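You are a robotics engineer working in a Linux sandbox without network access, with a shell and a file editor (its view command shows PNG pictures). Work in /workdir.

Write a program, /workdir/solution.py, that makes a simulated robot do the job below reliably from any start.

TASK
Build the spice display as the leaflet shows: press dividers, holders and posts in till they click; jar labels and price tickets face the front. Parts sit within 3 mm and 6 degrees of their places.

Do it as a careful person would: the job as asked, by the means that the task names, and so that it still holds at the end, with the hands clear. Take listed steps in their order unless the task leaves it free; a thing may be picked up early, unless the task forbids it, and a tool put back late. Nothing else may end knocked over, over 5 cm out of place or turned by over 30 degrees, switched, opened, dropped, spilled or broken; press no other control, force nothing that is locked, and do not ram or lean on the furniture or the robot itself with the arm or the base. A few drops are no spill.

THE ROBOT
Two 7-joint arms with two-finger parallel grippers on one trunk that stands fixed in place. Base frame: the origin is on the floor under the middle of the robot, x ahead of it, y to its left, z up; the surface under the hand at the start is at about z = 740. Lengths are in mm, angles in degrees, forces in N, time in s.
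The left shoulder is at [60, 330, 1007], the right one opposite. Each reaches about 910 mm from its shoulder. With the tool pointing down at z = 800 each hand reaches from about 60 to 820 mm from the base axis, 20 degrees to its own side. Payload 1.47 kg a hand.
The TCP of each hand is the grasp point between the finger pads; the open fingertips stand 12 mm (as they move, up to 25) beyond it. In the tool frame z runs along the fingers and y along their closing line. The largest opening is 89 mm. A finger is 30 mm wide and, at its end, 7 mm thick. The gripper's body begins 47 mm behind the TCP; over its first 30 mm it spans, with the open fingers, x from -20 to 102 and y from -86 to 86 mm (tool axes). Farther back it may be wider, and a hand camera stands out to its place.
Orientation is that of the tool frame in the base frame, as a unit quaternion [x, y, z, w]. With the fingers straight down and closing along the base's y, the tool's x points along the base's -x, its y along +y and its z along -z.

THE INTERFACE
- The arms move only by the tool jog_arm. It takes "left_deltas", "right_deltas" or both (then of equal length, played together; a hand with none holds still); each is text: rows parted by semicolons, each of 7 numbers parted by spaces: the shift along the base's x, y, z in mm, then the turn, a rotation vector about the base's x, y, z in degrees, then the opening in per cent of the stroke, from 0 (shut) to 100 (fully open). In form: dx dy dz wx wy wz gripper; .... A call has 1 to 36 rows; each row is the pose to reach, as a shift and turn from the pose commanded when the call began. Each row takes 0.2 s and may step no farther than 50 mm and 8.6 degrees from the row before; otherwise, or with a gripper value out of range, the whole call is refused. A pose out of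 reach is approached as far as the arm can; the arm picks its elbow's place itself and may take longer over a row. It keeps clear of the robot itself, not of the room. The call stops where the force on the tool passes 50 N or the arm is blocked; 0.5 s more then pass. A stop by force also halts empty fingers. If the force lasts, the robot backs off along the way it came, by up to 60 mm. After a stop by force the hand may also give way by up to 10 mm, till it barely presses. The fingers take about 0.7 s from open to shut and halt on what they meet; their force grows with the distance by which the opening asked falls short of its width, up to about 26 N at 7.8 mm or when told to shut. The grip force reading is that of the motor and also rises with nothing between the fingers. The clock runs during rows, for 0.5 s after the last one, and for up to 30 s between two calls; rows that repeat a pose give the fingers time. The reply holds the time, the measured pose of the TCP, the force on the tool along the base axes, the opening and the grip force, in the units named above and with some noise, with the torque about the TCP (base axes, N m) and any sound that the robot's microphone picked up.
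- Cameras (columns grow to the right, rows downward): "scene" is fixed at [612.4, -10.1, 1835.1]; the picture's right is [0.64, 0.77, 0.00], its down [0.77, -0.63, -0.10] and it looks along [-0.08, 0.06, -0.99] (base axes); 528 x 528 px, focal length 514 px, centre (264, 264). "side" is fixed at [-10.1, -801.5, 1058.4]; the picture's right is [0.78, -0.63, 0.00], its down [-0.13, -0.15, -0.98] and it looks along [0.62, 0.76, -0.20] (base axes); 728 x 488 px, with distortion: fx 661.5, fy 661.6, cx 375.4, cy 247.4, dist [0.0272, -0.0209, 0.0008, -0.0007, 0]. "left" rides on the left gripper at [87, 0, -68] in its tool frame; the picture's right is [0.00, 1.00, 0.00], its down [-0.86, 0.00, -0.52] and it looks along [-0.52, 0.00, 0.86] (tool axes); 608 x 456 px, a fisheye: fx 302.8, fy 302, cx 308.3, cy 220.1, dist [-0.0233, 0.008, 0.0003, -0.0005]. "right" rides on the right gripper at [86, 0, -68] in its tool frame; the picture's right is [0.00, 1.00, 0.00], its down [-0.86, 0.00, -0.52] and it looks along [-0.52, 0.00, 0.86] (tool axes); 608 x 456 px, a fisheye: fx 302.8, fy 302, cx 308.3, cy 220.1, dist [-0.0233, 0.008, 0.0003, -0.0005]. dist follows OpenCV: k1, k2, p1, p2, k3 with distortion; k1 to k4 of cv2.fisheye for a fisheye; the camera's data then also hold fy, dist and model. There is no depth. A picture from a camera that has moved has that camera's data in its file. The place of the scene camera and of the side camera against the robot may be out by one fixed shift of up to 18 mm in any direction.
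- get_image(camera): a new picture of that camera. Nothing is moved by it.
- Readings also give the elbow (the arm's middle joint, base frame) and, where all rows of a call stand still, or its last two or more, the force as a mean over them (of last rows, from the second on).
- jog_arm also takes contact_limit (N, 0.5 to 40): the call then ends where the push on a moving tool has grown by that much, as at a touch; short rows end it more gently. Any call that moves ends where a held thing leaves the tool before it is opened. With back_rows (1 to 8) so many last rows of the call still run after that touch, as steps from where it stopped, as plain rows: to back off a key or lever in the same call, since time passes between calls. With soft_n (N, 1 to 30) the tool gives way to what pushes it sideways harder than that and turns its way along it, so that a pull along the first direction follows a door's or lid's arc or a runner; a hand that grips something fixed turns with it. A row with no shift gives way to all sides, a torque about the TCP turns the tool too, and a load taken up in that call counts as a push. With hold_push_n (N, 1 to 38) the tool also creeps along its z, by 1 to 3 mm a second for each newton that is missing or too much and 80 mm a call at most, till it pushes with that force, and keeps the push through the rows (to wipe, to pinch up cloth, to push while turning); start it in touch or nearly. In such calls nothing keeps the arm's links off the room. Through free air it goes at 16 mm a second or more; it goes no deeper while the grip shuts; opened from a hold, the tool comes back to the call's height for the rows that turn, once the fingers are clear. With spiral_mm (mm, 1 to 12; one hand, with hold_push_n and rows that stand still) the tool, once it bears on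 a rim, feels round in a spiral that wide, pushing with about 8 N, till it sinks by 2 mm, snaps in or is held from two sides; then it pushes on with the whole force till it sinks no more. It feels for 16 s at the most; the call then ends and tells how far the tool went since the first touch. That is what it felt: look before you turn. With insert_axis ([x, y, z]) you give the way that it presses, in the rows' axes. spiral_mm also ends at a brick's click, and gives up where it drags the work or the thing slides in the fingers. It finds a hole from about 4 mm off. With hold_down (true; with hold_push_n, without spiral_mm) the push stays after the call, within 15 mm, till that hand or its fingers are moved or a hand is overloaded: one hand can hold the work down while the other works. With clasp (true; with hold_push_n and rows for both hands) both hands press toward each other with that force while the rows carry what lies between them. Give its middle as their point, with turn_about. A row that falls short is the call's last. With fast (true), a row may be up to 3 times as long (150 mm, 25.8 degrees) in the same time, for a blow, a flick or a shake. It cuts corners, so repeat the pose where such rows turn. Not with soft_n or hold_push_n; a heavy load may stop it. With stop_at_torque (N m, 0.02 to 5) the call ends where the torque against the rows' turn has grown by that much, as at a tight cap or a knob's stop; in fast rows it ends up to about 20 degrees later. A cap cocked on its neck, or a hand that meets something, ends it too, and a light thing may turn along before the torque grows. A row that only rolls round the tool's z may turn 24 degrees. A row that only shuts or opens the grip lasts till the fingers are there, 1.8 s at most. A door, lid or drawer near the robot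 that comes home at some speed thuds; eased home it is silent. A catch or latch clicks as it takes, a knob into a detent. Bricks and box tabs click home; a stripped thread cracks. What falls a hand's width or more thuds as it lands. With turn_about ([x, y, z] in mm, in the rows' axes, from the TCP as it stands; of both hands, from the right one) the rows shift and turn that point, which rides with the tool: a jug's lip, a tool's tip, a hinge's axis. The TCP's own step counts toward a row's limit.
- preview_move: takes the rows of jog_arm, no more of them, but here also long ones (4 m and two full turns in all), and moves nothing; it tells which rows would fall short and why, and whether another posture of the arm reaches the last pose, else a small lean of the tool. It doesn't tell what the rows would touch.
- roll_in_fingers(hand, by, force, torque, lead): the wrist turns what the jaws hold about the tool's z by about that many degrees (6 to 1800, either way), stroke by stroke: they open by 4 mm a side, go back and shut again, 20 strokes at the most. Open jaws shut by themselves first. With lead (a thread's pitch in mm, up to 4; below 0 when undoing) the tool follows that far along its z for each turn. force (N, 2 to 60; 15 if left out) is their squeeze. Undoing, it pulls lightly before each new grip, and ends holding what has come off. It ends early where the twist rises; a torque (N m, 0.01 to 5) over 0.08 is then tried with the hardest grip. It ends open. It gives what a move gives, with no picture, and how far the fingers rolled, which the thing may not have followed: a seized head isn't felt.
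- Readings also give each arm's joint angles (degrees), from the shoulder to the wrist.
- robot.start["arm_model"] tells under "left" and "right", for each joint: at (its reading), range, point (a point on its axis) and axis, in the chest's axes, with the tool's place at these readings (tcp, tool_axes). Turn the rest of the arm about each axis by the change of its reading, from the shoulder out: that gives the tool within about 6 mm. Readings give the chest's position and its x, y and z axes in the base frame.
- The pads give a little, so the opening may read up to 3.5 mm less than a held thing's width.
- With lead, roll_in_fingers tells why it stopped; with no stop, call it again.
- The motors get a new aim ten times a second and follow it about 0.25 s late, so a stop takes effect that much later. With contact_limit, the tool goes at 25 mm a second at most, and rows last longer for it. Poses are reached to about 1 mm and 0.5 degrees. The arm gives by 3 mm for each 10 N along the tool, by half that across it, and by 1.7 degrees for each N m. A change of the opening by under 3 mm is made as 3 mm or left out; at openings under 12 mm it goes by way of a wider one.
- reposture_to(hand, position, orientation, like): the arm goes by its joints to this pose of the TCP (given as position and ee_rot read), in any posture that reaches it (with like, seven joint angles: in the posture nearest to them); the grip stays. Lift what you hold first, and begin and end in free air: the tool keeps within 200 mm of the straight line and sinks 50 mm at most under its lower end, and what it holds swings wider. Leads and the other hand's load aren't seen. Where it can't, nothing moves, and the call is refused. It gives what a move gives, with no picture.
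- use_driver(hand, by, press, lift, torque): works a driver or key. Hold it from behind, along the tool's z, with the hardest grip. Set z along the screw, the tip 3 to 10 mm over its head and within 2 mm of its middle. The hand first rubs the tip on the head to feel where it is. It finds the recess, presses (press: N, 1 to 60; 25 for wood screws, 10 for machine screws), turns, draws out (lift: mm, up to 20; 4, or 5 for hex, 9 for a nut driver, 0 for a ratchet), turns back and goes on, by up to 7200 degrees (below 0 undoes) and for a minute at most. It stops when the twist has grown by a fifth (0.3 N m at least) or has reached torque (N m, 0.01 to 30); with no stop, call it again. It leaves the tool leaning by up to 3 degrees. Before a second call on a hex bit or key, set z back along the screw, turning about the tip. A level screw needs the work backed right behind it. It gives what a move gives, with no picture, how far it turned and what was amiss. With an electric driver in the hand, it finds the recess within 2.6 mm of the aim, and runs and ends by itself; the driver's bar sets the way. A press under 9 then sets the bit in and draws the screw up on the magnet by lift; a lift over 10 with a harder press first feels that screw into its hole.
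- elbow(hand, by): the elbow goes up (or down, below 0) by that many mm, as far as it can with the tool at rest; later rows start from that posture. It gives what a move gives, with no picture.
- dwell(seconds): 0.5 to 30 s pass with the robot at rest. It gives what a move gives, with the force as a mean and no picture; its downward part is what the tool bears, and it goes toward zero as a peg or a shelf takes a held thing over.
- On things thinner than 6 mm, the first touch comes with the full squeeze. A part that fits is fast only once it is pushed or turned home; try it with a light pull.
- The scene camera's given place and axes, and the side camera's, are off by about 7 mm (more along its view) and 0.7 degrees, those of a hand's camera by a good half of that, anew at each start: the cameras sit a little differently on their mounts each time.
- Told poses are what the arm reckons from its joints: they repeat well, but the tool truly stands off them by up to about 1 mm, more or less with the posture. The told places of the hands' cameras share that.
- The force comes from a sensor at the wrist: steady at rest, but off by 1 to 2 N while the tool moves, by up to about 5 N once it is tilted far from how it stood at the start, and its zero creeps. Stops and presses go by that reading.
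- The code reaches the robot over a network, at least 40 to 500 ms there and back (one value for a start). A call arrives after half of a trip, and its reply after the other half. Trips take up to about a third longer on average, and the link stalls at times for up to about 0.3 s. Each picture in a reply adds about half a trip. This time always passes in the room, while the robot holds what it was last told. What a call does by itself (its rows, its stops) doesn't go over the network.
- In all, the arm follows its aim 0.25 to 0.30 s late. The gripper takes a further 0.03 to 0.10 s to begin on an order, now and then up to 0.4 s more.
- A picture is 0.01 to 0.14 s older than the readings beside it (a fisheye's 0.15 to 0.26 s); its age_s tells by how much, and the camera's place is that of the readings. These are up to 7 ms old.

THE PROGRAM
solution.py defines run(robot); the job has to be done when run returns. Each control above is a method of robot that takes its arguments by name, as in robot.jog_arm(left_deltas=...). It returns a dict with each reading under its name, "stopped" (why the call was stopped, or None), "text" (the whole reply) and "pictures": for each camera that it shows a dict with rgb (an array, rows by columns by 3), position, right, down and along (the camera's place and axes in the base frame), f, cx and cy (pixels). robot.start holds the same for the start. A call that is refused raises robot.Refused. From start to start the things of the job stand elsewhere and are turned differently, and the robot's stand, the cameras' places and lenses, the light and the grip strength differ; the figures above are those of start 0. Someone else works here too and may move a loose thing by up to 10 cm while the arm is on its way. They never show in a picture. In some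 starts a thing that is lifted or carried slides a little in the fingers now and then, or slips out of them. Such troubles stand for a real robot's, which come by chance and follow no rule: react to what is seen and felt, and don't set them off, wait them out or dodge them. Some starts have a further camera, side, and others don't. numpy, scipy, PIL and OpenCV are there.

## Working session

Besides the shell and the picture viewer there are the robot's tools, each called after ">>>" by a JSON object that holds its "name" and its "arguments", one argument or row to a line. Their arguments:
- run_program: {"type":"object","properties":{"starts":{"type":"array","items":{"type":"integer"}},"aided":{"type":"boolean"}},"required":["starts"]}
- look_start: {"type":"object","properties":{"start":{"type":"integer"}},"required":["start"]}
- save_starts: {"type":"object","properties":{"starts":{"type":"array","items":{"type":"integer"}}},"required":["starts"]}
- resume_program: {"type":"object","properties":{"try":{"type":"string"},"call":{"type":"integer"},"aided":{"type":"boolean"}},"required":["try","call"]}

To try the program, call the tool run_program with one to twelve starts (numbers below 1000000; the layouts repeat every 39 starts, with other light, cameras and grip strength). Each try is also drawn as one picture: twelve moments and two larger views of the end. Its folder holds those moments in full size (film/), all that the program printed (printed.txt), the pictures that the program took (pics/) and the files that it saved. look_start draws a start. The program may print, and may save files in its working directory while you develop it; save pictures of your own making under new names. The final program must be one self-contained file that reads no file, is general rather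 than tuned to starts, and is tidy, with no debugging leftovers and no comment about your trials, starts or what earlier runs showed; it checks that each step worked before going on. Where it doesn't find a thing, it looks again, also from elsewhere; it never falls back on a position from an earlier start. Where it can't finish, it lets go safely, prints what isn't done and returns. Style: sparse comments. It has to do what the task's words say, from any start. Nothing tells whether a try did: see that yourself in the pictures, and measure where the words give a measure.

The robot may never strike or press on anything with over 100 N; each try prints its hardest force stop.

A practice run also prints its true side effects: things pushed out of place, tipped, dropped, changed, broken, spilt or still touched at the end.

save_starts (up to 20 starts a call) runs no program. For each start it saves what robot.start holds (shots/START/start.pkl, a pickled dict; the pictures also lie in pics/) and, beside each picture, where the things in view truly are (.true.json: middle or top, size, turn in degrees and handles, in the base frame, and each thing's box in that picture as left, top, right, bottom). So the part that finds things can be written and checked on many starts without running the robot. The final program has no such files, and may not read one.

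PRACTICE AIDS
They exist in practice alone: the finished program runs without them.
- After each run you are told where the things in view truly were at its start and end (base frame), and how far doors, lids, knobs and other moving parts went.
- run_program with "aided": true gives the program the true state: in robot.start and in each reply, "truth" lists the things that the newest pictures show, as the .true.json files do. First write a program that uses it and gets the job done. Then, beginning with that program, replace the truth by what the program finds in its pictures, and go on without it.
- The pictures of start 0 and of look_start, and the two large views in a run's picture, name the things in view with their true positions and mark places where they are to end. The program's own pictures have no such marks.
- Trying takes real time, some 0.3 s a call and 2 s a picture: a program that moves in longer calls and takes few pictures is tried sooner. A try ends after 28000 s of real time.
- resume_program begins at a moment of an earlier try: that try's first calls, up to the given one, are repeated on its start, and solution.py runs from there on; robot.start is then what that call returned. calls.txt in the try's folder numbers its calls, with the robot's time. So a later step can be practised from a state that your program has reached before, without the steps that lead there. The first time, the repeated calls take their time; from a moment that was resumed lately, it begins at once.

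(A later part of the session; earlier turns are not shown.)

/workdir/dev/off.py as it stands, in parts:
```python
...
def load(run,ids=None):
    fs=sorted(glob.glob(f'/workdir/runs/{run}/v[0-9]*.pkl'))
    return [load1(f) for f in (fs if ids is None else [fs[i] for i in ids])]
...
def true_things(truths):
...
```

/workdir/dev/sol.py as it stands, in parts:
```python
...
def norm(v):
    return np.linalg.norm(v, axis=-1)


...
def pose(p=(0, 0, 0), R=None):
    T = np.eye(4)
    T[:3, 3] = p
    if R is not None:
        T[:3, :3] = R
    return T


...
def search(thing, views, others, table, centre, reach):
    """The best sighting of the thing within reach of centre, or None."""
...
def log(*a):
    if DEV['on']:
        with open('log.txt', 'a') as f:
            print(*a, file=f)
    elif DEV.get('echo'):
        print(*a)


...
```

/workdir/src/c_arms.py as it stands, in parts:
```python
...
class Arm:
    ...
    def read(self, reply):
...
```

View /workdir/runs/014_start25/film.png

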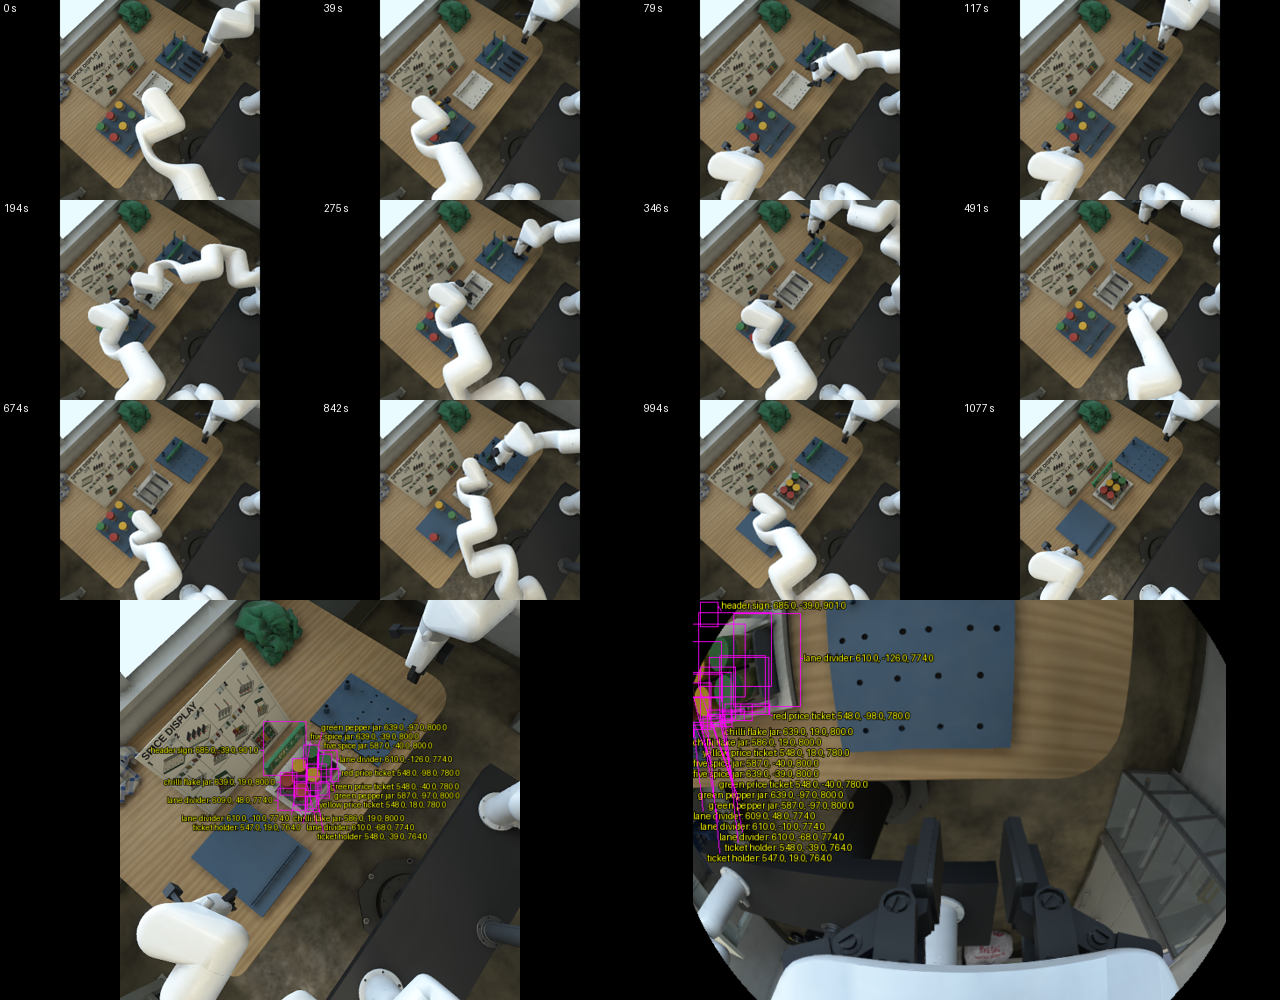

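```bash
cd /workdir/dev; for s in 25 28 24; do echo == $s; grep -n "^sight.*ticket" ../runs/014_start$s/log.txt | head -12; grep -A26 "^layout" ../runs/014_start$s/log.txt | grep ticket; done; cat show.py
```

```text
== 25
306:sight red ticket (497.9 339.7 752.7 y-0.0 t0.0) 0.9 463.97 0.09 0.0 0.91
308:sight yellow ticket (498.0 259.6 752.7 y0.2 t0.0) 0.85 519.62 0.26 0.0 0.95
310:sight green ticket (498.3 179.7 752.8 y0.2 t0.0) 0.9 428.9 0.24 2.7033838e-07 0.99
724:sight red ticket (497.7 340.2 752.7 y0.1 t0.1) 0.95 354.88 0.04 0.0 0.93
726:sight red ticket (497.8 340.2 752.7 y0.0 t0.1) 0.93 619.54 0.09 0.0 0.95
758:sight red ticket (548.9 18.6 762.4 y-0.2 t0.1) 0.72 573.64 -0.06 0.0 0.66
767:sight yellow ticket (497.6 260.0 752.8 y-0.2 t0.0) 0.94 356.97 0.05 0.0 0.92
769:sight yellow ticket (497.6 260.1 752.8 y-0.2 t0.1) 0.88 597.91 0.11 0.0 0.91
816:sight yellow ticket (548.8 -39.9 762.4 y0.1 t0.2) 0.87 562.29 -0.0 0.0 0.85
827:sight green ticket (497.8 180.1 752.8 y-0.0 t0.0) 0.93 356.26 0.05 3.1665827e-06 0.92
829:sight green ticket (496.1 180.3 752.8 y-0.1 t0.0) 0.87 331.84 -0.08 2.4596966e-06 0.79
862:sight green ticket (548.3 -97.4 762.5 y-0.2 t0.2) 0.85 630.3 -0.01 0.0 0.82
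red ticket (497.9 339.7 752.7 y-0.0 t0.0) 
yellow ticket (498.0 259.6 752.7 y0.2 t0.0) 
green ticket (498.3 179.7 752.8 y0.2 t0.0) 
== 28
306:sight red ticket (496.6 390.5 751.8 y0.1 t0.0) 0.83 504.0 -0.02 0.0 0.79
308:sight red ticket (496.6 310.4 751.8 y0.1 t0.0) 0.85 495.02 0.25 0.0 0.94
310:sight yellow ticket (496.6 390.5 751.8 y0.1 t0.0) 0.84 504.08 0.61 0.0 1.12
312:sight green ticket (496.7 230.5 751.9 y0.2 t0.0) 0.92 361.99 0.21 1.5999894e-06 0.98
686:sight red ticket (496.8 310.3 751.8 y-0.4 t0.1) 0.93 211.58 0.04 0.0 0.88
688:sight red ticket (496.7 310.4 751.8 y-0.4 t0.1) 0.87 372.63 0.13 0.0 0.9
720:sight red ticket (546.8 68.8 761.7 y0.1 t0.0) 0.85 437.22 -0.0 0.0 0.81
729:sight yellow ticket (496.4 390.0 751.8 y0.1 t0.2) 0.95 362.25 0.47 0.0 1.15
731:sight yellow ticket (496.4 389.8 751.9 y0.1 t0.3) 0.9 569.19 0.61 0.0 1.19
764:sight yellow ticket (547.1 10.5 761.7 y-0.3 t0.0) 0.84 430.84 0.56 0.0 1.09
773:sight green ticket (496.6 230.3 751.9 y-0.2 t0.0) 0.91 211.65 0.04 0.0 0.87
775:sight green ticket (496.6 230.4 751.9 y-0.2 t0.0) 0.87 337.96 0.15 0.0 0.9
red ticket (496.6 310.4 751.8 y0.1 t0.0) 
yellow ticket (496.6 390.5 751.8 y0.1 t0.0) 
green ticket (496.7 230.5 751.9 y0.2 t0.0) 
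== 24
302:sight red ticket (448.6 390.7 751.7 y-0.1 t0.0) 0.72 583.65 -0.1 0.0 0.65
304:sight red ticket (448.6 310.3 751.6 y0.0 t0.0) 0.76 633.07 0.2 0.0 0.84
306:sight red ticket (448.5 230.4 751.8 y-0.1 t0.0) 0.81 616.94 0.74 0.0 1.16
308:sight yellow ticket (448.8 390.8 751.6 y-0.0 t0.0) 0.71 609.36 0.54 0.0 0.96
310:sight green ticket (448.6 310.3 751.6 y0.0 t0.0) 0.8 633.11 0.77 4.7458998e-05 1.16
732:sight red ticket (448.8 230.2 751.8 y-0.2 t0.0) 0.92 206.42 0.51 2.0906599e-07 1.1
734:sight red ticket (448.7 230.4 751.8 y-0.0 t0.0) 0.76 502.27 0.56 6.8362745e-08 1.02
766:sight red ticket (501.8 68.2 761.4 y-0.7 t0.2) 0.69 582.69 0.5 0.0 0.91
775:sight yellow ticket (448.5 390.9 751.6 y-0.3 t0.0) 0.88 206.66 0.46 0.0 1.05
777:sight yellow ticket (448.5 391.0 751.7 y-0.2 t0.1) 0.77 496.98 0.51 0.0 1.0
827:sight yellow ticket (500.2 9.1 761.3 y0.1 t0.1) 0.83 564.6 0.57 0.0 1.09
836:sight green ticket (448.7 310.6 751.7 y-0.0 t0.0) 0.95 206.29 0.5 0.0001639527 1.14
red ticket (448.5 230.4 751.8 y-0.1 t0.0) 
yellow ticket (448.8 390.8 751.6 y-0.0 t0.0) 
green ticket (448.6 310.3 751.6 y0.0 t0.0) 
# show.py run ids radius [centre x,y,z | kind]  -> view/s.png
from off import *
run=sys.argv[1]; ids=[int(x) for x in sys.argv[2].split(',')]; r=int(sys.argv[3]); ims=[]
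for v in load(run,ids):
    th=things_of(v); c=[float(x) for x in sys.argv[4].split(',')] if len(sys.argv)>4 and sys.argv[4]!='-' else None
    hands=[Thing('hand',T,shape=gripper(round(g))) for (T,q,g,h),n in zip(v.arms,('left','right')) if n!=v.name] if 'h' in sys.argv[5:] else []
    sc=max(1,round(260/r)) if c else 1
    ims.append(draw(v,hands+([t for t in th if t.kind in PINCHES] if 'm' in sys.argv[5:] else []),sc,c and (c,r)))
n=3 if len(ims)>4 or len(ims)==3 else 2
while len(ims)%n and len(ims)>n: ims.append(ims[0]*0)
cv2.imwrite('../view/s.png',np.concatenate([np.concatenate(ims[i:i+n],1) for i in range(0,len(ims),n)])[...,::-1])
```

```bash
cd /workdir/dev; cat off.py; cat h1.py; sed -n 1,60p ../runs/014_start25/log.txt | grep view; grep -n "fit red ticket" ../runs/014_start25/log.txt | head -3
```

```text
# offline helpers: load recorded views, overlays
import sys, glob, json; sys.path.insert(0,'/workdir/dev')
from fake import *
from cam import sheet
_rig=Rig(Fake(0))
def load1(f):
    d=pickle.load(open(f,'rb')); v=View.__new__(View); v.__dict__.update(d); v.rgb=cv2.imdecode(d['jpg'],1); v.blockers=[]
    for a,(T,q,gap,_) in zip(_rig.arms,d['arms']):
        a.pose,a.q,a.gap=T,q,gap; v.blockers+=a.bodies(camera=a.side!=d['name'])
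    return v
def load(run,ids=None):
    fs=sorted(glob.glob(f'/workdir/runs/{run}/v[0-9]*.pkl'))
    return [load1(f) for f in (fs if ids is None else [fs[i] for i in ids])]
def things_of(v):
    out=[]
    for k,c,T,p in v.things:
        if k in SHAPES: t=Thing(k,T,c); t.placed=p; out.append(t)
    return out
def draw(v,things,scale=2,crop=None,flip=True):
    im=cv2.resize(v.rgb,None,fx=scale,fy=scale,interpolation=cv2.INTER_CUBIC)
    for t in things:
        if t.pose is None: continue
        E=t.shape.edges; T=inv(t.pose); eye=moved(T,v.eye); w=eye-E[:,:3]
        f1,f2=(E[:,6:9]*w).sum(1)>0,(E[:,9:12]*w).sum(1)>0; c=(E[:,6:9]*E[:,9:12]).sum(1)
        k=(f1!=f2)|(f1&f2&((c<.8)|(c>.9999))); P=E[k,:3]; P=P[~t.shape.hides(eye,P,-.15)]
        for u in v.project(moved(t.pose,P)): cv2.circle(im,tuple(np.round(((u+.5)*scale-.5)*4).astype(int)),2+scale,(255,0,255),-1,cv2.LINE_AA,2)
    if crop is not None:
        c,r=crop; u=(v.project(np.asarray(c,float))+.5)*scale; im=cv2.getRectSubPix(im,(int(2*r*scale),int(2*r*scale*.8)),tuple(map(float,np.round(u))))
    return np.ascontiguousarray(im[::-1,::-1]) if flip and v.fisheye is not None else im
def set9():
    D=pickle.load(open('/workdir/dev/set9.pkl','rb'))
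    for V,B in D.values():
        for v in V:
            for a,(T,q,gap,_) in zip(_rig.arms,v.arms): a.pose,a.q,a.gap=T,q,gap; v.blockers+=a.bodies(camera=a.side!=v.name)
    return D
NAMES={'header sign':('sign',None,27.5),'lane divider':('divider',None,16),'ticket holder':('holder',None,6),'red price ticket':('ticket','red',18),'yellow price ticket':('ticket','yellow',18),'green price ticket':('ticket','green',18),
 'chilli flake jar':('jar','red',42),'five spice jar':('jar','yellow',42),'green pepper jar':('jar','green',42)}
def true_things(truths):
    T={}
    for L in truths:
        for t in L or []: T[(t['name'],tuple(t['centre']))]=t
    out=[]
    for t in T.values():
        if t['name'] in NAMES:
            k,c,h=NAMES[t['name']]; x=Thing(k,flat(*t['centre'][:2],t['centre'][2]-h,t['yaw']+90),c); x.tilt=t['tilt']; x.mid=np.array(t['centre']); out.append(x)
    return out
def true_mats(things):
    d=[t for t in things if t.kind=='divider']; k=[t for t in things if t.kind=='ticket']
    return [Thing(n,flat(*np.mean([t.pose[:3,3] for t in L],0)[:2],752,yaw_of(L[0].pose))@flat(x,0,0)) for n,L,x in (('parts mat',d,80),('jar mat',k,100))]
from cam import shots
def old(run,i,D):
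    s=shots(run)[i]; v=View(s['pic']); h=s['cam']; ref=[w for w in D[0][0] if w.name==h][0]; L=s['last']
    v.anchor=pose(L[h+'_position'],v.pose[:3,:3]); v.pose=v.anchor@inv(ref.anchor)@ref.pose; v.white=ref.white; v.id=i; v.name=h
    for a in _rig.arms: a.read(L); v.blockers+=a.bodies(camera=a.side!=h)
    return v
from off import *
import re
def true_base(truth,B):
    src=[];dst=[]
    for t in true_things([truth]):
        if t.kind in('divider','holder') and abs(t.pose[2,3]-758)<1.6 and t.tilt<2:
            q=moved(inv(B),t.pose[:3,3]); P=np.array(DIVIDER_PLACES if t.kind=='divider' else [(HOLDER_X,y,0) for y in LANES],float)
            i=norm(P-q).argmin()
            if norm(P[i]-q)<6: src.append(P[i]); dst.append(q)
    if len(src)<3: return B
    src,dst=np.array(src),np.array(dst)
    x=least_squares(lambda x:np.r_[(moved(flat(x[0],x[1],0,x[2]),src)-dst)[:,:2].ravel(),x*.3],np.zeros(3)).x
    return B@flat(x[0],x[1],0,x[2])
def cases(runs,kinds,tag='align'):
    for run in runs:
        for l in open(f'../runs/{run}/log.txt'):
            if l.startswith(tag):
                ids=eval(l[l.rindex('['):]); 
                if len(ids)<2: continue
                V=load(run,ids); v=V[-1]; th=things_of(v); things=[x for x in v.things if x[0] in SHAPES]
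                if tag=='align':
                    side=[i for i,a in enumerate(v.arms) if a[3] is not None]
                    if not side: continue
                    k,c,T,p=v.things[v.arms[side[0]][3]]
                    if k not in kinds: continue
                    part=next(t for t in th if t.pose is not None and np.allclose(t.pose,T)); tool=v.arms[side[0]][0]
                base=next(t for t in th if t.kind=='base'); truth=(V[0].truth or [])+(V[1].truth or [])
                tt=min((t for t in true_things([v.truth]) if (t.kind,t.colour)==(k,c)),key=lambda t:norm(t.mid-part.centre),default=None)
                if tt is None or norm(tt.mid-part.centre)>15: tt=None
                yield run,ids,V,[t for t in th if t.pose is not None],base,part,tool,tt,true_base(v.truth,base.pose)
RUNS=['012_start0','012_start13','012_start17','012_start2']
H={'jar':42,'divider':16,'holder':6,'ticket':18,'sign':27.5}
def err(T,B,tt,TB):
    mine=moved(inv(B)@T,(0,0,H[tt.kind])); true=moved(inv(TB),tt.mid)
    y=wrap(yaw_of(inv(B)@T)-yaw_of(inv(TB)@tt.pose))
    if tt.kind in('divider','holder','sign'): y=wrap(2*y)/2
    return np.r_[mine-true,y,angle(T[:3,2],Z)-tt.tilt]
def summary(name,E):
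    E=np.array(E); print('%-22s n%d mean'%(name,len(E)),E.mean(0).round(2),'sd',E.std(0).round(2),'max',abs(E).max(0).round(1))
def clean(part,tool):
    G=inv(tool)@part.pose; R=G[:3,:3]
    if part.kind in ROUND: a=R[:,2]; b=unit(a*(1,0,1))
    else: a=max((s*R[:,i] for i in range(3) for s in(1,-1)),key=lambda a:a[1]); b=Y
    Q=Rotation.align_vectors([b],[a])[0].as_matrix(); c=moved(G,part.shape.centre*(0,0,1)); G=pose(c*(1,0,1)-Q@R@(part.shape.centre*(0,0,1)),Q@R)
    return tool@G
  #6 view 0 scene eye [ 338.  236. 1790.]
  #8 view 1 left eye [473. 121. 963.]
  #10 view 2 left eye [612.  87. 993.]
  #13 view 3 left eye [ 523. -136.  992.]
  #15 view 4 left eye [445.  17. 963.]
  #17 view 5 left eye [615. 150. 997.]
  #20 view 6 left eye [341. 262. 995.]
  #24 view 7 left eye [ 502.  240. 1070.]
  #27 view 8 left eye [593. 435. 997.]
  #30 view 9 right eye [ 460. -174.  962.]
  #33 view 10 right eye [524.  76. 993.]
  #35 view 11 right eye [ 552.  -80. 1028.]
  #40 view 12 right eye [ 609. -154.  993.]
  #43 view 13 right eye [444.  19. 963.]
  #47 view 14 right eye [ 590. -201. 1039.]
  #49 view 15 right eye [ 388. -276.  963.]
  #51 view 16 right eye [ 519. -288. 1072.]
  #54 view 17 right eye [ 578. -492.  997.]
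305:fit red ticket (498.0 339.8 752.7 y0.1 t0.0) (497.9 339.7 752.7 y-0.0 t0.0) 0.9 463.97 [5, 6, 7, 8]
723:fit red ticket (497.9 339.7 752.7 y-0.0 t0.0) (497.7 340.2 752.7 y0.1 t0.1) 0.95 354.88 [51]
725:fit red ticket (497.7 340.2 752.7 y0.1 t0.1) (497.8 340.2 752.7 y0.0 t0.1) 0.93 619.54 [7, 8, 51]
```

```bash
cd /workdir/dev; python3 show.py 014_start25 5,6,7,8,51,52 110 498,260,770
```

```text
(no output)
```

View /workdir/view/s.png

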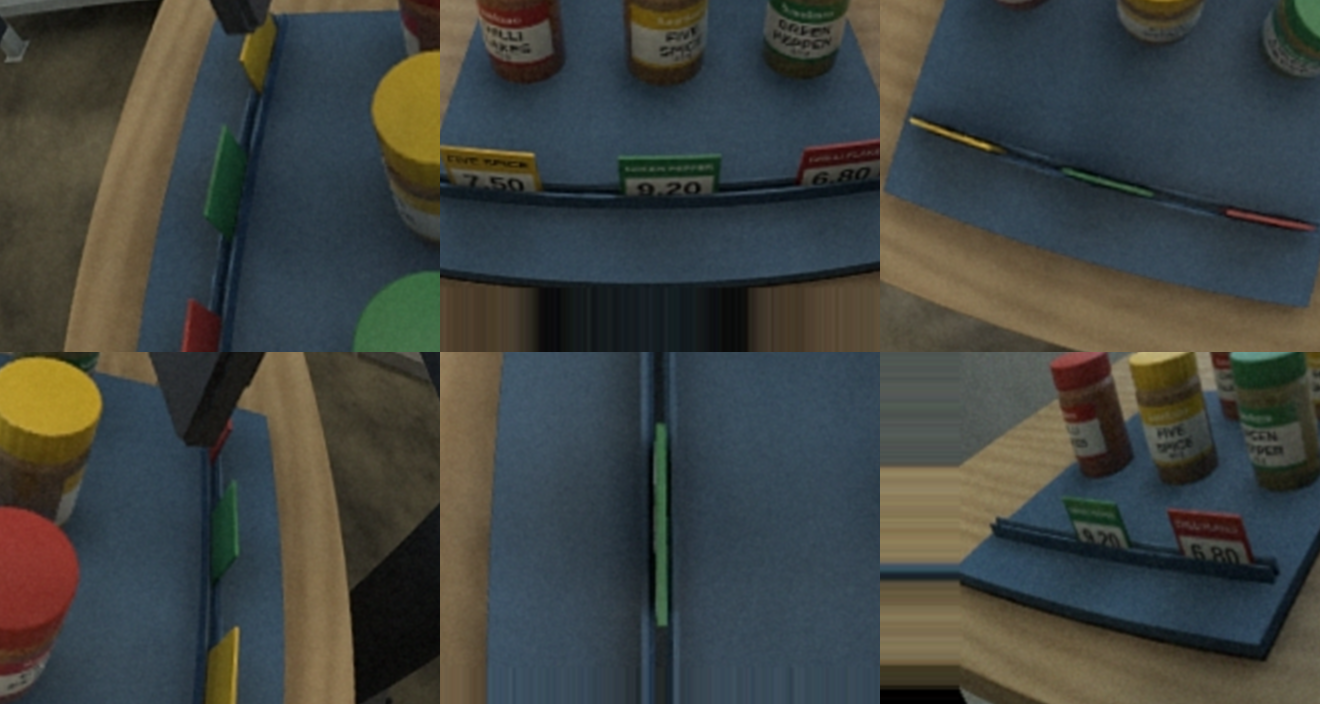

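```bash
cd /workdir/dev; cat st.sh; ./st.sh 014_start24 "post 2" 60
```

```text
#!/bin/bash
# st.sh run "step name" [n] [all]: log of one step
awk -v s="STEP $2" 'index($0,"STEP")==1{p=(index($0,s)==1)} p' /workdir/runs/$1/log.txt | grep -v "^fit\|^sight${4:+XX}" | sed -E 's/ q\[[^]]*\]//' | cut -c1-${W:-170} | head -${3:-60}
STEP post 2 337.7 132 54.49 530.73
plan post (665.9 -350.2 761.5 y-0.1 t0.0) 0.02 right (665.8 -350.2 872.5 y180 t0) 39 right (635.7 -69.8 868.5 y-150 t0) 29
  #133 t339 jog r (636.2 90.6 934.6 y-150 t16) F[ 0.1 -0.3 -0.1] g38.9   
  #134 t343 jog r (665.7 -350.5 946.8 y180 t0) F[0.4 0.1 0. ] g38.9   
  #135 view 36 right eye [ 753. -352. 1006.]
  #136 t344 jog r (666.2 -349.1 947.1 y180 t0) F[ 0.4 -0.2  0.3] g38.9   
  #137 t348 jog r (666.3 -349.7 872.3 y180 t0) F[-0.1 -0.5  0.3] g38.9 7  
  #138 t350 jog r (666.2 -349.7 872.4 y180 t0) F[ 0.  -0.5  0.3] g12.9   
  #139 t352 jog r (666.1 -350.0 908.3 y180 t0) F[ 0.3 -0.3 -0.6] g12.9 25  
  #140 t356 jog r (635.2 -69.6 934.3 y-150 t0) F[ 0.1 -0.1 -0.1] g0.0  row 17 (right hand): the held thing left the tool 
TROUBLE the post slipped out of the fingers
  #141 t358 jog r (635.3 -69.8 934.5 y-150 t0) F[ 0.1 -0.4  0.2] g28.7   
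  #142 t360 jog r (635.5 -70.0 974.8 y-150 t0) F[ 0.1 -0.4 -0.1] g28.7 15  
  #143 t365 jog r (673.0 -69.5 967.4 y-0 t0) F[ 0.2 -0.6 -0.1] g28.7   
  #144 view 37 right eye [ 586.  -68. 1026.]
  #145 t369 jog r (634.4 -5.9 936.4 y-90 t10) F[ 0.  -0.1 -0.2] g28.7   
  #146 view 38 right eye [635.  90. 980.]
  #147 t376 jog r (634.7 -123.7 937.2 y105 t10) F[ 0.3 -0.4  0.1] g28.7   
  #148 t378 jog r (635.3 -133.4 936.6 y90 t10) F[ 0.1 -0.5 -0.1] g28.7   
  #149 view 39 right eye [ 635. -230.  980.]
  #150 t385 jog r (576.1 -93.9 928.6 y-100 t11) F[ 0.2 -0.3 -0.1] g28.7   
  #151 t388 jog r (541.0 -69.9 923.2 y0 t20) F[ 0.  -0.5  0.2] g28.7   
  #152 view 40 right eye [439. -69. 949.]
found post (639.8 -95.4 746.3 y0.1 t90.3) 0.79
TROUBLE there is no way to grip the post
  #153 t396 jog l (499.5 400.9 1016.8 y180 t0) F[0.3 0.3 0. ] g88.8   
  #154 t402 jog r (503.9 -371.8 1009.3 y-166 t5) F[ 0.5 -0.3 -0.2] g28.7   
  #155 t403 jog r (499.6 -400.1 1016.7 y180 t0) F[ 0.6 -0.5  0.1] g28.7   
TROUBLE there is no way to grip the post
TROUBLE there is no way to grip the post
TROUBLE there is no way to grip the post
TROUBLE there is no way to grip the post
SKIP post 2 there is no way to grip the post
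```

```bash
cd /workdir/dev; python3 show.py 014_start24 37,38,39,40 130 640,-70,760 m
```

```text
(no output)
```

View /workdir/view/s.png

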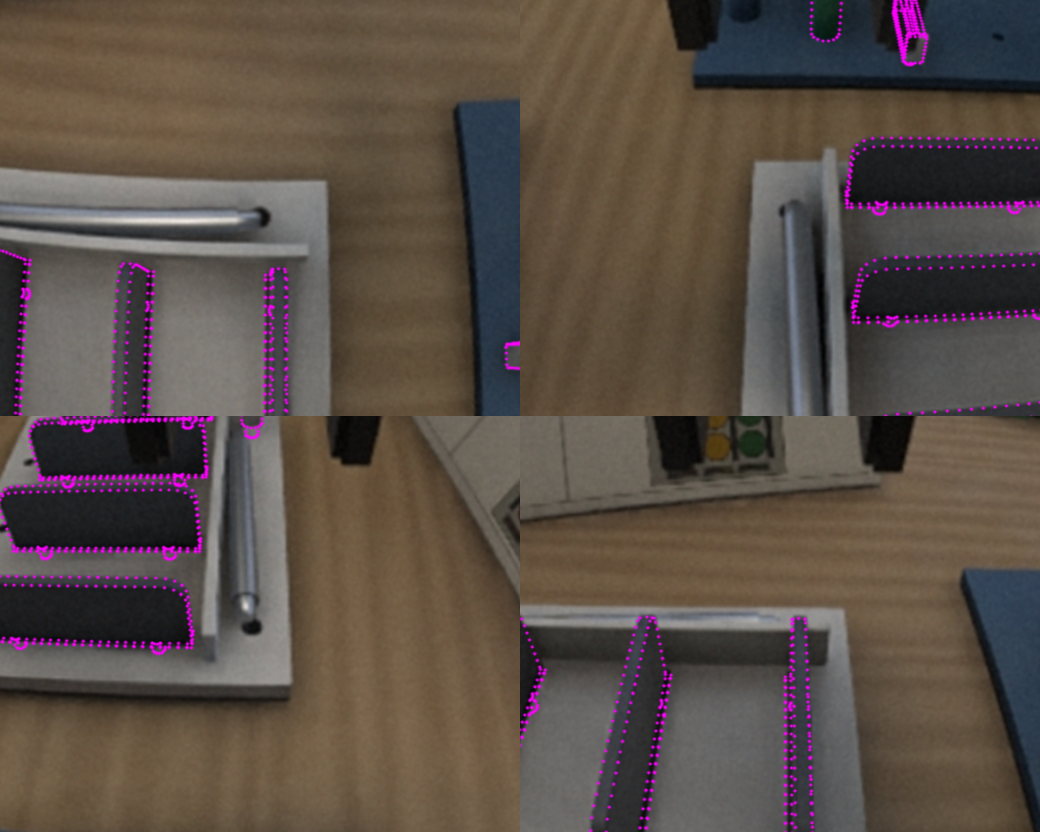

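```bash
cd /workdir/dev; ./st.sh 014_start24 "holder 3" 60 | grep -v "view\|base"; ./st.sh 014_start2 "holder 2" 120 | grep -v "view\|base" | tail -28
```

```text
STEP holder 3 481.9 185 74.94 690.9
plan holder (606.4 -429.3 745.4 y76.4 t90.0) 6.2 right (604.1 -439.0 762.8 y-104 t0) 78 left (498.4 -49.2 787.5 y90 t0) 25
  #186 t484 jog r (498.3 9.1 826.6 y-90 t0) F[ 0.4 -0.5 -0.1] g77.5   
  #187 t490 jog r (604.1 -439.0 796.6 y-103 t0) F[ 0.3 -0.3 -0.4] g77.5   
  #189 t492 jog r (604.1 -439.0 796.6 y-103 t0) F[ 0.6 -0.1 -0.1] g77.5   
  #190 t494 jog r (603.8 -439.2 763.2 y-103 t0) F[ 0.2 -0.3  0.1] g77.5 7  
  #191 t496 jog r (603.9 -438.4 763.3 y-103 t0) F[ 0.6 -0.3 -0.3] g52.1   
  #192 t497 jog r (603.8 -438.5 777.3 y-103 t0) F[ 0.3 -0.4 -0.4] g52.1 25  
  #193 t502 jog l (481.3 354.4 1005.2 y152 t13) F[ 0.3 -0.2  0.6] g88.8   
  #194 t504 jog l (499.8 400.0 1017.1 y-180 t0) F[0.1 0.3 0.6] g88.8   
  #195 t506 rep l (499.6 399.9 1017.0 y180 t0) F[0.3 0.3 0.3] g88.8   
  #196 t513 jog r (439.6 -13.8 896.6 y90 t45) F[ 0.7 -0.7 -0.6] g52.1   
  #197 t515 jog l (499.5 399.9 1017.1 y180 t0) F[0.3 0.3 0.6] g24.8   
  #198 t520 jog l (445.0 81.4 944.0 y-19 t41) F[0.2 0.4 0.5] g24.8   
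  #199 t521 jog l (440.0 52.2 936.8 y0 t45) F[-0.2  0.8  0.7] g24.8   
  #202 t524 jog l (439.8 45.9 924.9 y0 t48) F[-0.5  0.5  0.6] g24.8   
  #203 t526 jog l (439.2 12.9 894.9 y0 t48) F[-0.1  1.   0.8] g24.8 7  
  #204 t528 jog l (439.2 13.2 894.6 y0 t47) F[-0.1  1.9  0.4] g9.2   
  #205 t530 jog r (440.3 -13.2 895.7 y90 t45) F[ 0.4 -0.7 -0.7] g68.3   
  #206 t531 jog r (439.8 -36.3 918.2 y90 t45) F[ 0.5 -0.6 -0.5] g68.3   
  #207 t535 jog r (500.2 -399.7 1017.6 y-180 t0) F[ 0.5 -0.1 -0.3] g68.3   
  #208 t541 jog l (360.9 72.9 871.1 y163 t60) F[-0.1  0.5  1.4] g8.9   
  #209 t546 jog l (498.2 -50.1 806.1 y90 t0) F[-0.1  0.4  0.4] g8.9   
  #210 t552 jog r (388.4 -78.4 996.7 y-13 t25) F[ 0.3 -0.3 -0.4] g68.3   
  #211 t555 jog r (377.5 -49.7 944.7 y0 t27) F[ 0.3 -0.2 -0.3] g68.3   
align 0 (498.9 -48.7 777.0 y0.2 t0.1) 0.86 0.11 True [50, 51]
  #214 t557 jog l (497.8 -49.2 798.5 y90 t0) F[0.1 0.7 0.4] g8.9   
  #215 t561 jog l (498.5 -50.0 793.5 y90 t0) F[0.1 0.6 3.3] g8.9 30 row 16 (left hand): touch 
seat holder False (499.0 -48.6 764.1 y0.2 t0.1) (498.5 -48.1 757.5 y0.1 t0.0)
  #216 t563 jog l (498.1 -49.3 804.3 y90 t0) F[0.  0.4 0.3] g8.9 6  
  #217 t564 jog l (498.2 -49.4 805.2 y90 t0) F[0.  0.4 0.2] g8.9   
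align 0 (498.8 -47.9 775.8 y0.2 t0.2) 0.79 0.21 True [52, 53]
  #220 t566 jog l (498.0 -49.2 797.0 y90 t0) F[0.1 0.2 0.5] g8.9   
  #221 t572 jog l (498.2 -49.8 787.3 y90 t0) F[0.2 0.4 0.4] g8.9 30 3 [0, 0, -1] row 3 (left hand): it sank and bears again, or is held from two sides the left tool went 
seat holder True (498.7 -48.5 757.9 y0.4 t0.1) (498.7 -47.9 757.5 y0.1 t0.0)
  #222 t573 jog l (498.2 -49.8 787.3 y90 t0) F[0.3 0.4 0.2] g24.8   
  #223 t575 jog l (498.3 -50.0 826.3 y90 t0) F[0.  0.4 0.1] g24.8   
print sign (694.4 -335.8 751.9 y179.4 t0.1) 10.03 [13, 14, 15, 16]
plan sign (694.4 -335.8 751.9 y179.4 t0.1) 0.17 right (694.3 -335.8 806.9 y-91 t0) 38 right (538.2 -339.5 806.8 y-90 t0) 28
  #176 t473 jog r (499.9 -399.7 1017.1 y-180 t0) F[ 0.3 -0.1  0. ] g38.4   
  #177 t478 jog r (694.4 -335.4 859.4 y-90 t0) F[ 0.2 -0.4  0.2] g38.4   
  #179 t479 jog r (694.3 -334.6 859.9 y-90 t0) F[ 0.1 -0.4  0.3] g38.4   
  #180 t482 jog r (694.6 -335.0 806.5 y-90 t0) F[ 0.2 -0.2  0.1] g38.4 7  
  #181 t484 jog r (694.6 -335.0 806.5 y-90 t0) F[ 0.2 -0.3  0.1] g12.0   
  #182 t485 jog r (694.3 -335.3 820.9 y-90 t0) F[ 0.1 -0.4 -0.6] g12.0 25  
  #183 t489 jog r (538.1 -339.2 827.0 y-90 t0) F[ 0.1 -0.3 -0.4] g12.0   
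  #184 t493 jog r (538.2 -339.1 806.5 y-90 t0) F[ 0.2 -0.4  0.5] g12.0 3 row 16 (right hand): touch 
  #185 t494 jog r (538.2 -339.1 806.5 y-90 t0) F[ 0.1 -0.3  0.3] g28.1   
  #186 t497 jog r (538.3 -339.7 855.8 y-90 t0) F[ 0.3 -0.3  0.1] g28.1   
plan holder (663.1 -339.8 751.8 y-0.1 t0.0) 0.24 right (663.1 -339.8 781.8 y-90 t0) 35 right (598.0 -39.7 787.8 y-90 t0) 25
  #188 t498 jog r (538.2 -339.7 855.7 y-90 t0) F[ 0.1 -0.4  0. ] g35.2   
  #189 t502 jog r (663.0 -339.8 824.7 y-90 t0) F[ 0.2 -0.2  0.1] g35.2   
  #191 t504 jog r (662.8 -339.8 825.1 y-90 t0) F[ 0.2 -0.3  0.1] g35.2   
  #192 t506 jog r (663.3 -339.9 782.2 y-90 t0) F[ 0.2 -0.2  0.2] g35.2 7  
  #193 t508 jog r (663.3 -340.0 782.2 y-90 t0) F[ 0.2 -0.4  0.2] g9.2   
  #194 t510 jog r (662.8 -340.2 796.3 y-90 t0) F[ 0.2 -0.3 -0.2] g9.2 25  
  #195 t515 jog r (597.6 -39.8 807.0 y-90 t0) F[ 0.1 -0.5  0.1] g8.7   
  #196 t522 jog l (462.9 60.2 935.7 y11 t32) F[ 0.1 -0.1 -0.5] g25.3   
  #197 t523 jog l (456.9 -1.4 920.9 y-15 t37) F[-0.5 -0.3 -0.6] g25.3   
align 0 (597.5 -39.8 776.8 y-0.2 t0.4) 0.71 0.4 True [43, 44]
  #200 t526 jog r (597.8 -39.8 799.3 y-90 t0) F[ 0.2 -0.5  0. ] g8.7   
  #201 t530 jog r (597.9 -40.0 788.9 y-90 t0) F[ 2.5  0.5 -6. ] g8.7 30 row 17 (right hand): touch heard: snap
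seat holder True (597.8 -40.3 758.4 y0.1 t0.3) (598.1 -39.9 757.8 y-0.0 t0.0)
  #202 t532 jog r (597.9 -40.0 788.9 y-90 t0) F[ 0.  -0.5  0. ] g25.3   
  #203 t534 jog r (598.4 -40.4 831.1 y-90 t0) F[ 0.  -0.5 -0.2] g25.3   
```

```bash
cd /workdir/dev; for r in ../runs/013_* ../runs/014_*; do awk -v r=$(basename $r) '/^STEP/{s=$2" "$3" "$4} /jog/{prev=cur;cur=$0} /left the tool/{print r, s; print "   ", substr(prev,1,60); print "   ", substr($0,1,62), substr($0,index($0,"row"),7)}' $r/log.txt; done; grep -h "snap\|thud\|heard" ../runs/014_start24/log.txt | cut -c1-200 | head -20
```

```text
013_start10 yellow ticket 648.7
      #257 t662 jog l (498.1 441.3 801.1 y90 t0) F[ 0.  -0.3  0.
      #258 t663 jog l (498.2 441.3 814.7 y90 t0) F[ 0.2 -0.2 -0.1] row 4 (
013_start10 front red jar
      #386 t928 jog l (598.1 440.2 855.0 y159 t0) F[ 0.2 -0.1 -1
      #387 t930 jog l (597.7 440.6 934.9 y159 t0) F[0.3 0.4 0. ] g row 6 (
013_start21 divider 2 201.4
      #92 t262 jog r (467.9 -164.0 811.7 y180 t1) F[ 0.1  0.3 -0
      #93 t266 jog r (560.3 139.3 823.9 y-180 t0) F[ 0.2  0.4 -0.3 row 19 
013_start3 divider 1 202.1
      #71 t217 jog r (513.3 -163.2 809.1 y180 t15) F[ 0.3 -0.8  
      #72 t218 jog r (515.1 -155.6 839.7 y180 t15) F[-0.1 -0.6  0. row 6 (
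013_start3 post 2 402.2
      #165 t417 jog r (711.7 -301.4 907.8 y180 t14) F[-0.2 -0.6 
      #166 t421 jog r (682.1 -21.6 930.9 y-151 t14) F[ 0.1 -0.3  0 row 18 
013_start3 sign 1200.9 494
      #501 t1245 jog r (664.1 -246.8 818.1 y-90 t30) F[ 0.6 -0.4
      #502 t1248 jog r (664.5 -247.1 958.7 y-91 t30) F[ 0.6 -0.4   row 11 
014_start24 post 2 337.7
      #139 t352 jog r (666.1 -350.0 908.3 y180 t0) F[ 0.3 -0.3 -
      #140 t356 jog r (635.2 -69.6 934.3 y-150 t0) F[ 0.1 -0.1 -0. row 17 
014_start25 front yellow jar
      #351 t865 jog l (698.5 181.2 858.3 y158 t0) F[-0.7  2.7  4
      #352 t866 jog l (697.5 180.4 882.4 y158 t0) F[-0.4 -0.3  0.3 row 3 (
  #66 t196 jog r (559.8 97.1 802.4 y-180 t0) F[-1.1 -1.   1.1] g5.0 q[38, 47, 4, 76, -3, 57, 42] 30 row 21 (right hand): touch heard: snap
  #84 t230 jog r (559.6 39.1 807.7 y-180 t0) F[-0.1 -0.5  1. ] g5.0 q[33, 39, 4, 88, -3, 53, 38] 30 row 20 (right hand): touch heard: snap
  #98 t260 jog r (560.0 -18.9 803.2 y180 t0) F[ 0.  -0.6  1.2] g5.0 q[29, 34, 4, 98, -3, 48, 34] 30 row 20 (right hand): touch heard: snap
  #113 t291 jog r (560.2 -77.0 802.7 y180 t0) F[-0.4 -0.8  0.5] g5.0 q[24, 29, 3, 106, -2, 45, 28] 30 row 20 (right hand): touch heard: snap
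  #129 t333 jog r (636.7 90.7 859.4 y-150 t16) F[-3.7 -3.6 20.8] g12.9 q[31, 44, 8, 78, -10, 44, 13] 30  heard: snap
  #169 t447 jog r (497.9 67.8 794.8 y-90 t0) F[ 0.6  0.  -7.2] g9.2 q[27, 37, 18, 97, -14, 49, -39] 30 row 17 (right hand): touch heard: snap
  #183 t479 jog r (498.0 10.2 793.6 y-90 t0) F[0.  0.1 0.8] g8.9 q[21, 30, 19, 108, -13, 44, -44] 30 row 15 (right hand): touch heard: snap
  #221 t572 jog l (498.2 -49.8 787.3 y90 t0) F[0.2 0.4 0.4] g8.9 q[-8, 58, 64, 97, -58, 64, -16] 30 3 [0, 0, -1] row 3 (left hand): it sank and bears again, or is held from two sides the left tool wen
```

```bash
cd /workdir/dev; cat > e6.py <<'EOF'
# pressed parts: force after press vs true height afterwards
from h1 import *
import glob,os,re
for d in sorted(glob.glob('../runs/01[34]_*')):
    run=os.path.basename(d); L=open(d+'/log.txt').read().split('\n'); rows=[]
    for i,l in enumerate(L):
        if l.startswith('seat holder True') or l.startswith('seat divider True'):
            press=next(x for x in L[i::-1] if ' jog ' in x); F=re.search(r'F\[([^\]]*)\]',press).group(1).split()
            goal=[float(x) for x in re.findall(r'\(([^)]*)\)',l)[1].split()[:3]]; mine=[float(x) for x in re.findall(r'\(([^)]*)\)',l)[0].split()[:3]]
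            ids=[int(x.split()[2]) for x in L[i:] if ' view ' in x]
            kind=l.split()[1]; zs=[]
            for j in ids[:8]+ids[-1:]:
                v=pickle.load(open(f'{d}/v{j:03d}.pkl','rb'))
                for t in true_things([v['truth']]):
                    if t.kind==kind and norm(t.mid[:2]-goal[:2])<5: zs.append((t.pose[2,3],t.tilt))
            zs=list(dict.fromkeys(zs))
            if kind=='holder' or zs!=[(758,0)]: print(run[4:],kind,'F',F[2],'slip %.1f'%(mine[2]-goal[2]),'spiral' if '[0, 0, -1]' in press else '','snap' if 'snap' in press else '',[(int(a),b) for a,b in zs])
EOF
python3 e6.py
```

```text
start1 holder F 1.4 slip 0.7 spiral snap [(758, 0)]
start1 holder F 0.9 slip 1.1 spiral snap []
start1 holder F 0.1 slip 0.5 spiral snap [(758, 2), (758, 1)]
start10 holder F 0.6 slip 0.3 spiral snap [(758, 1)]
start10 holder F 0.2 slip -0.2 spiral snap [(758, 1)]
start10 holder F 1.2 slip -0.5 spiral snap []
start18 holder F 0.6 slip -0.3 spiral snap [(758, 0)]
start18 holder F 1.1 slip 0.3 spiral snap [(758, 1), (758, 0)]
start18 holder F 0. slip 0.3 spiral snap []
start21 holder F 0. slip -0.3 spiral snap [(758, 1), (758, 0)]
start21 holder F 0.9 slip 0.1 spiral snap [(758, 0)]
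start21 holder F 1. slip 0.1 spiral snap []
start26 holder F -0.2 slip -0.6 spiral snap [(758, 0)]
start26 holder F 0.3 slip 0.1 spiral snap [(758, 0)]
start26 holder F -0.8 slip -0.1 spiral snap []
start3 holder F 0.6 slip -0.2 spiral snap []
start3 holder F 1. slip -0.2 spiral snap [(758, 1)]
start3 holder F 0.4 slip 0.1 spiral snap [(758, 0)]
start4 holder F -0.1 slip -0.2 spiral snap [(758, 0)]
start4 holder F 0.2 slip 0.1 spiral snap []
start4 holder F -0.2 slip 0.1 spiral snap [(758, 0)]
start7 holder F 0.1 slip -0.1 spiral snap []
start7 holder F 2.1 slip 0.0 spiral snap [(758, 1), (758, 0)]
start7 holder F 0. slip 0.1 spiral snap [(758, 1), (758, 0)]
start2 holder F 0.3 slip 0.1  snap [(758, 0)]
start2 holder F -6. slip 0.6  snap [(760, 1), (760, 0)]
start2 holder F 1. slip 0.1  snap []
start20 holder F 1.6 slip -0.4 spiral snap [(758, 0), (758, 2)]
start20 holder F 0.9 slip -0.1  snap [(758, 1)]
start20 holder F 1.4 slip 0.6 spiral snap []
start24 holder F -7.2 slip 1.1  snap [(760, 2)]
start24 holder F 0.8 slip -0.5  snap [(758, 1)]
start24 holder F 0.4 slip 0.4 spiral snap []
start25 holder F 1.6 slip 0.0  snap [(758, 1)]
start25 holder F 1.3 slip -0.3  snap [(758, 1)]
start25 holder F 1.3 slip 0.0  snap []
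start27 holder F 1.1 slip 0.0  snap [(758, 0)]
start27 holder F 0.9 slip 0.4  snap []
start27 holder F 1.1 slip 0.0  snap [(758, 0)]
start28 holder F 0.6 slip -0.2  snap [(758, 1), (758, 0)]
start28 holder F 1. slip -0.2  snap [(758, 1), (758, 0)]
start28 holder F 0.7 slip 0.6  snap []
start35 holder F 0.6 slip -0.4 spiral snap [(758, 0)]
start35 holder F 0.3 slip -0.4 spiral snap [(758, 0)]
start35 holder F 0.3 slip 0.3  snap []
start36 holder F 0.7 slip -0.5 spiral snap [(758, 1)]
start36 holder F -0.4 slip 0.2  snap []
start36 holder F 1.3 slip -0.7 spiral snap [(758, 1)]
```

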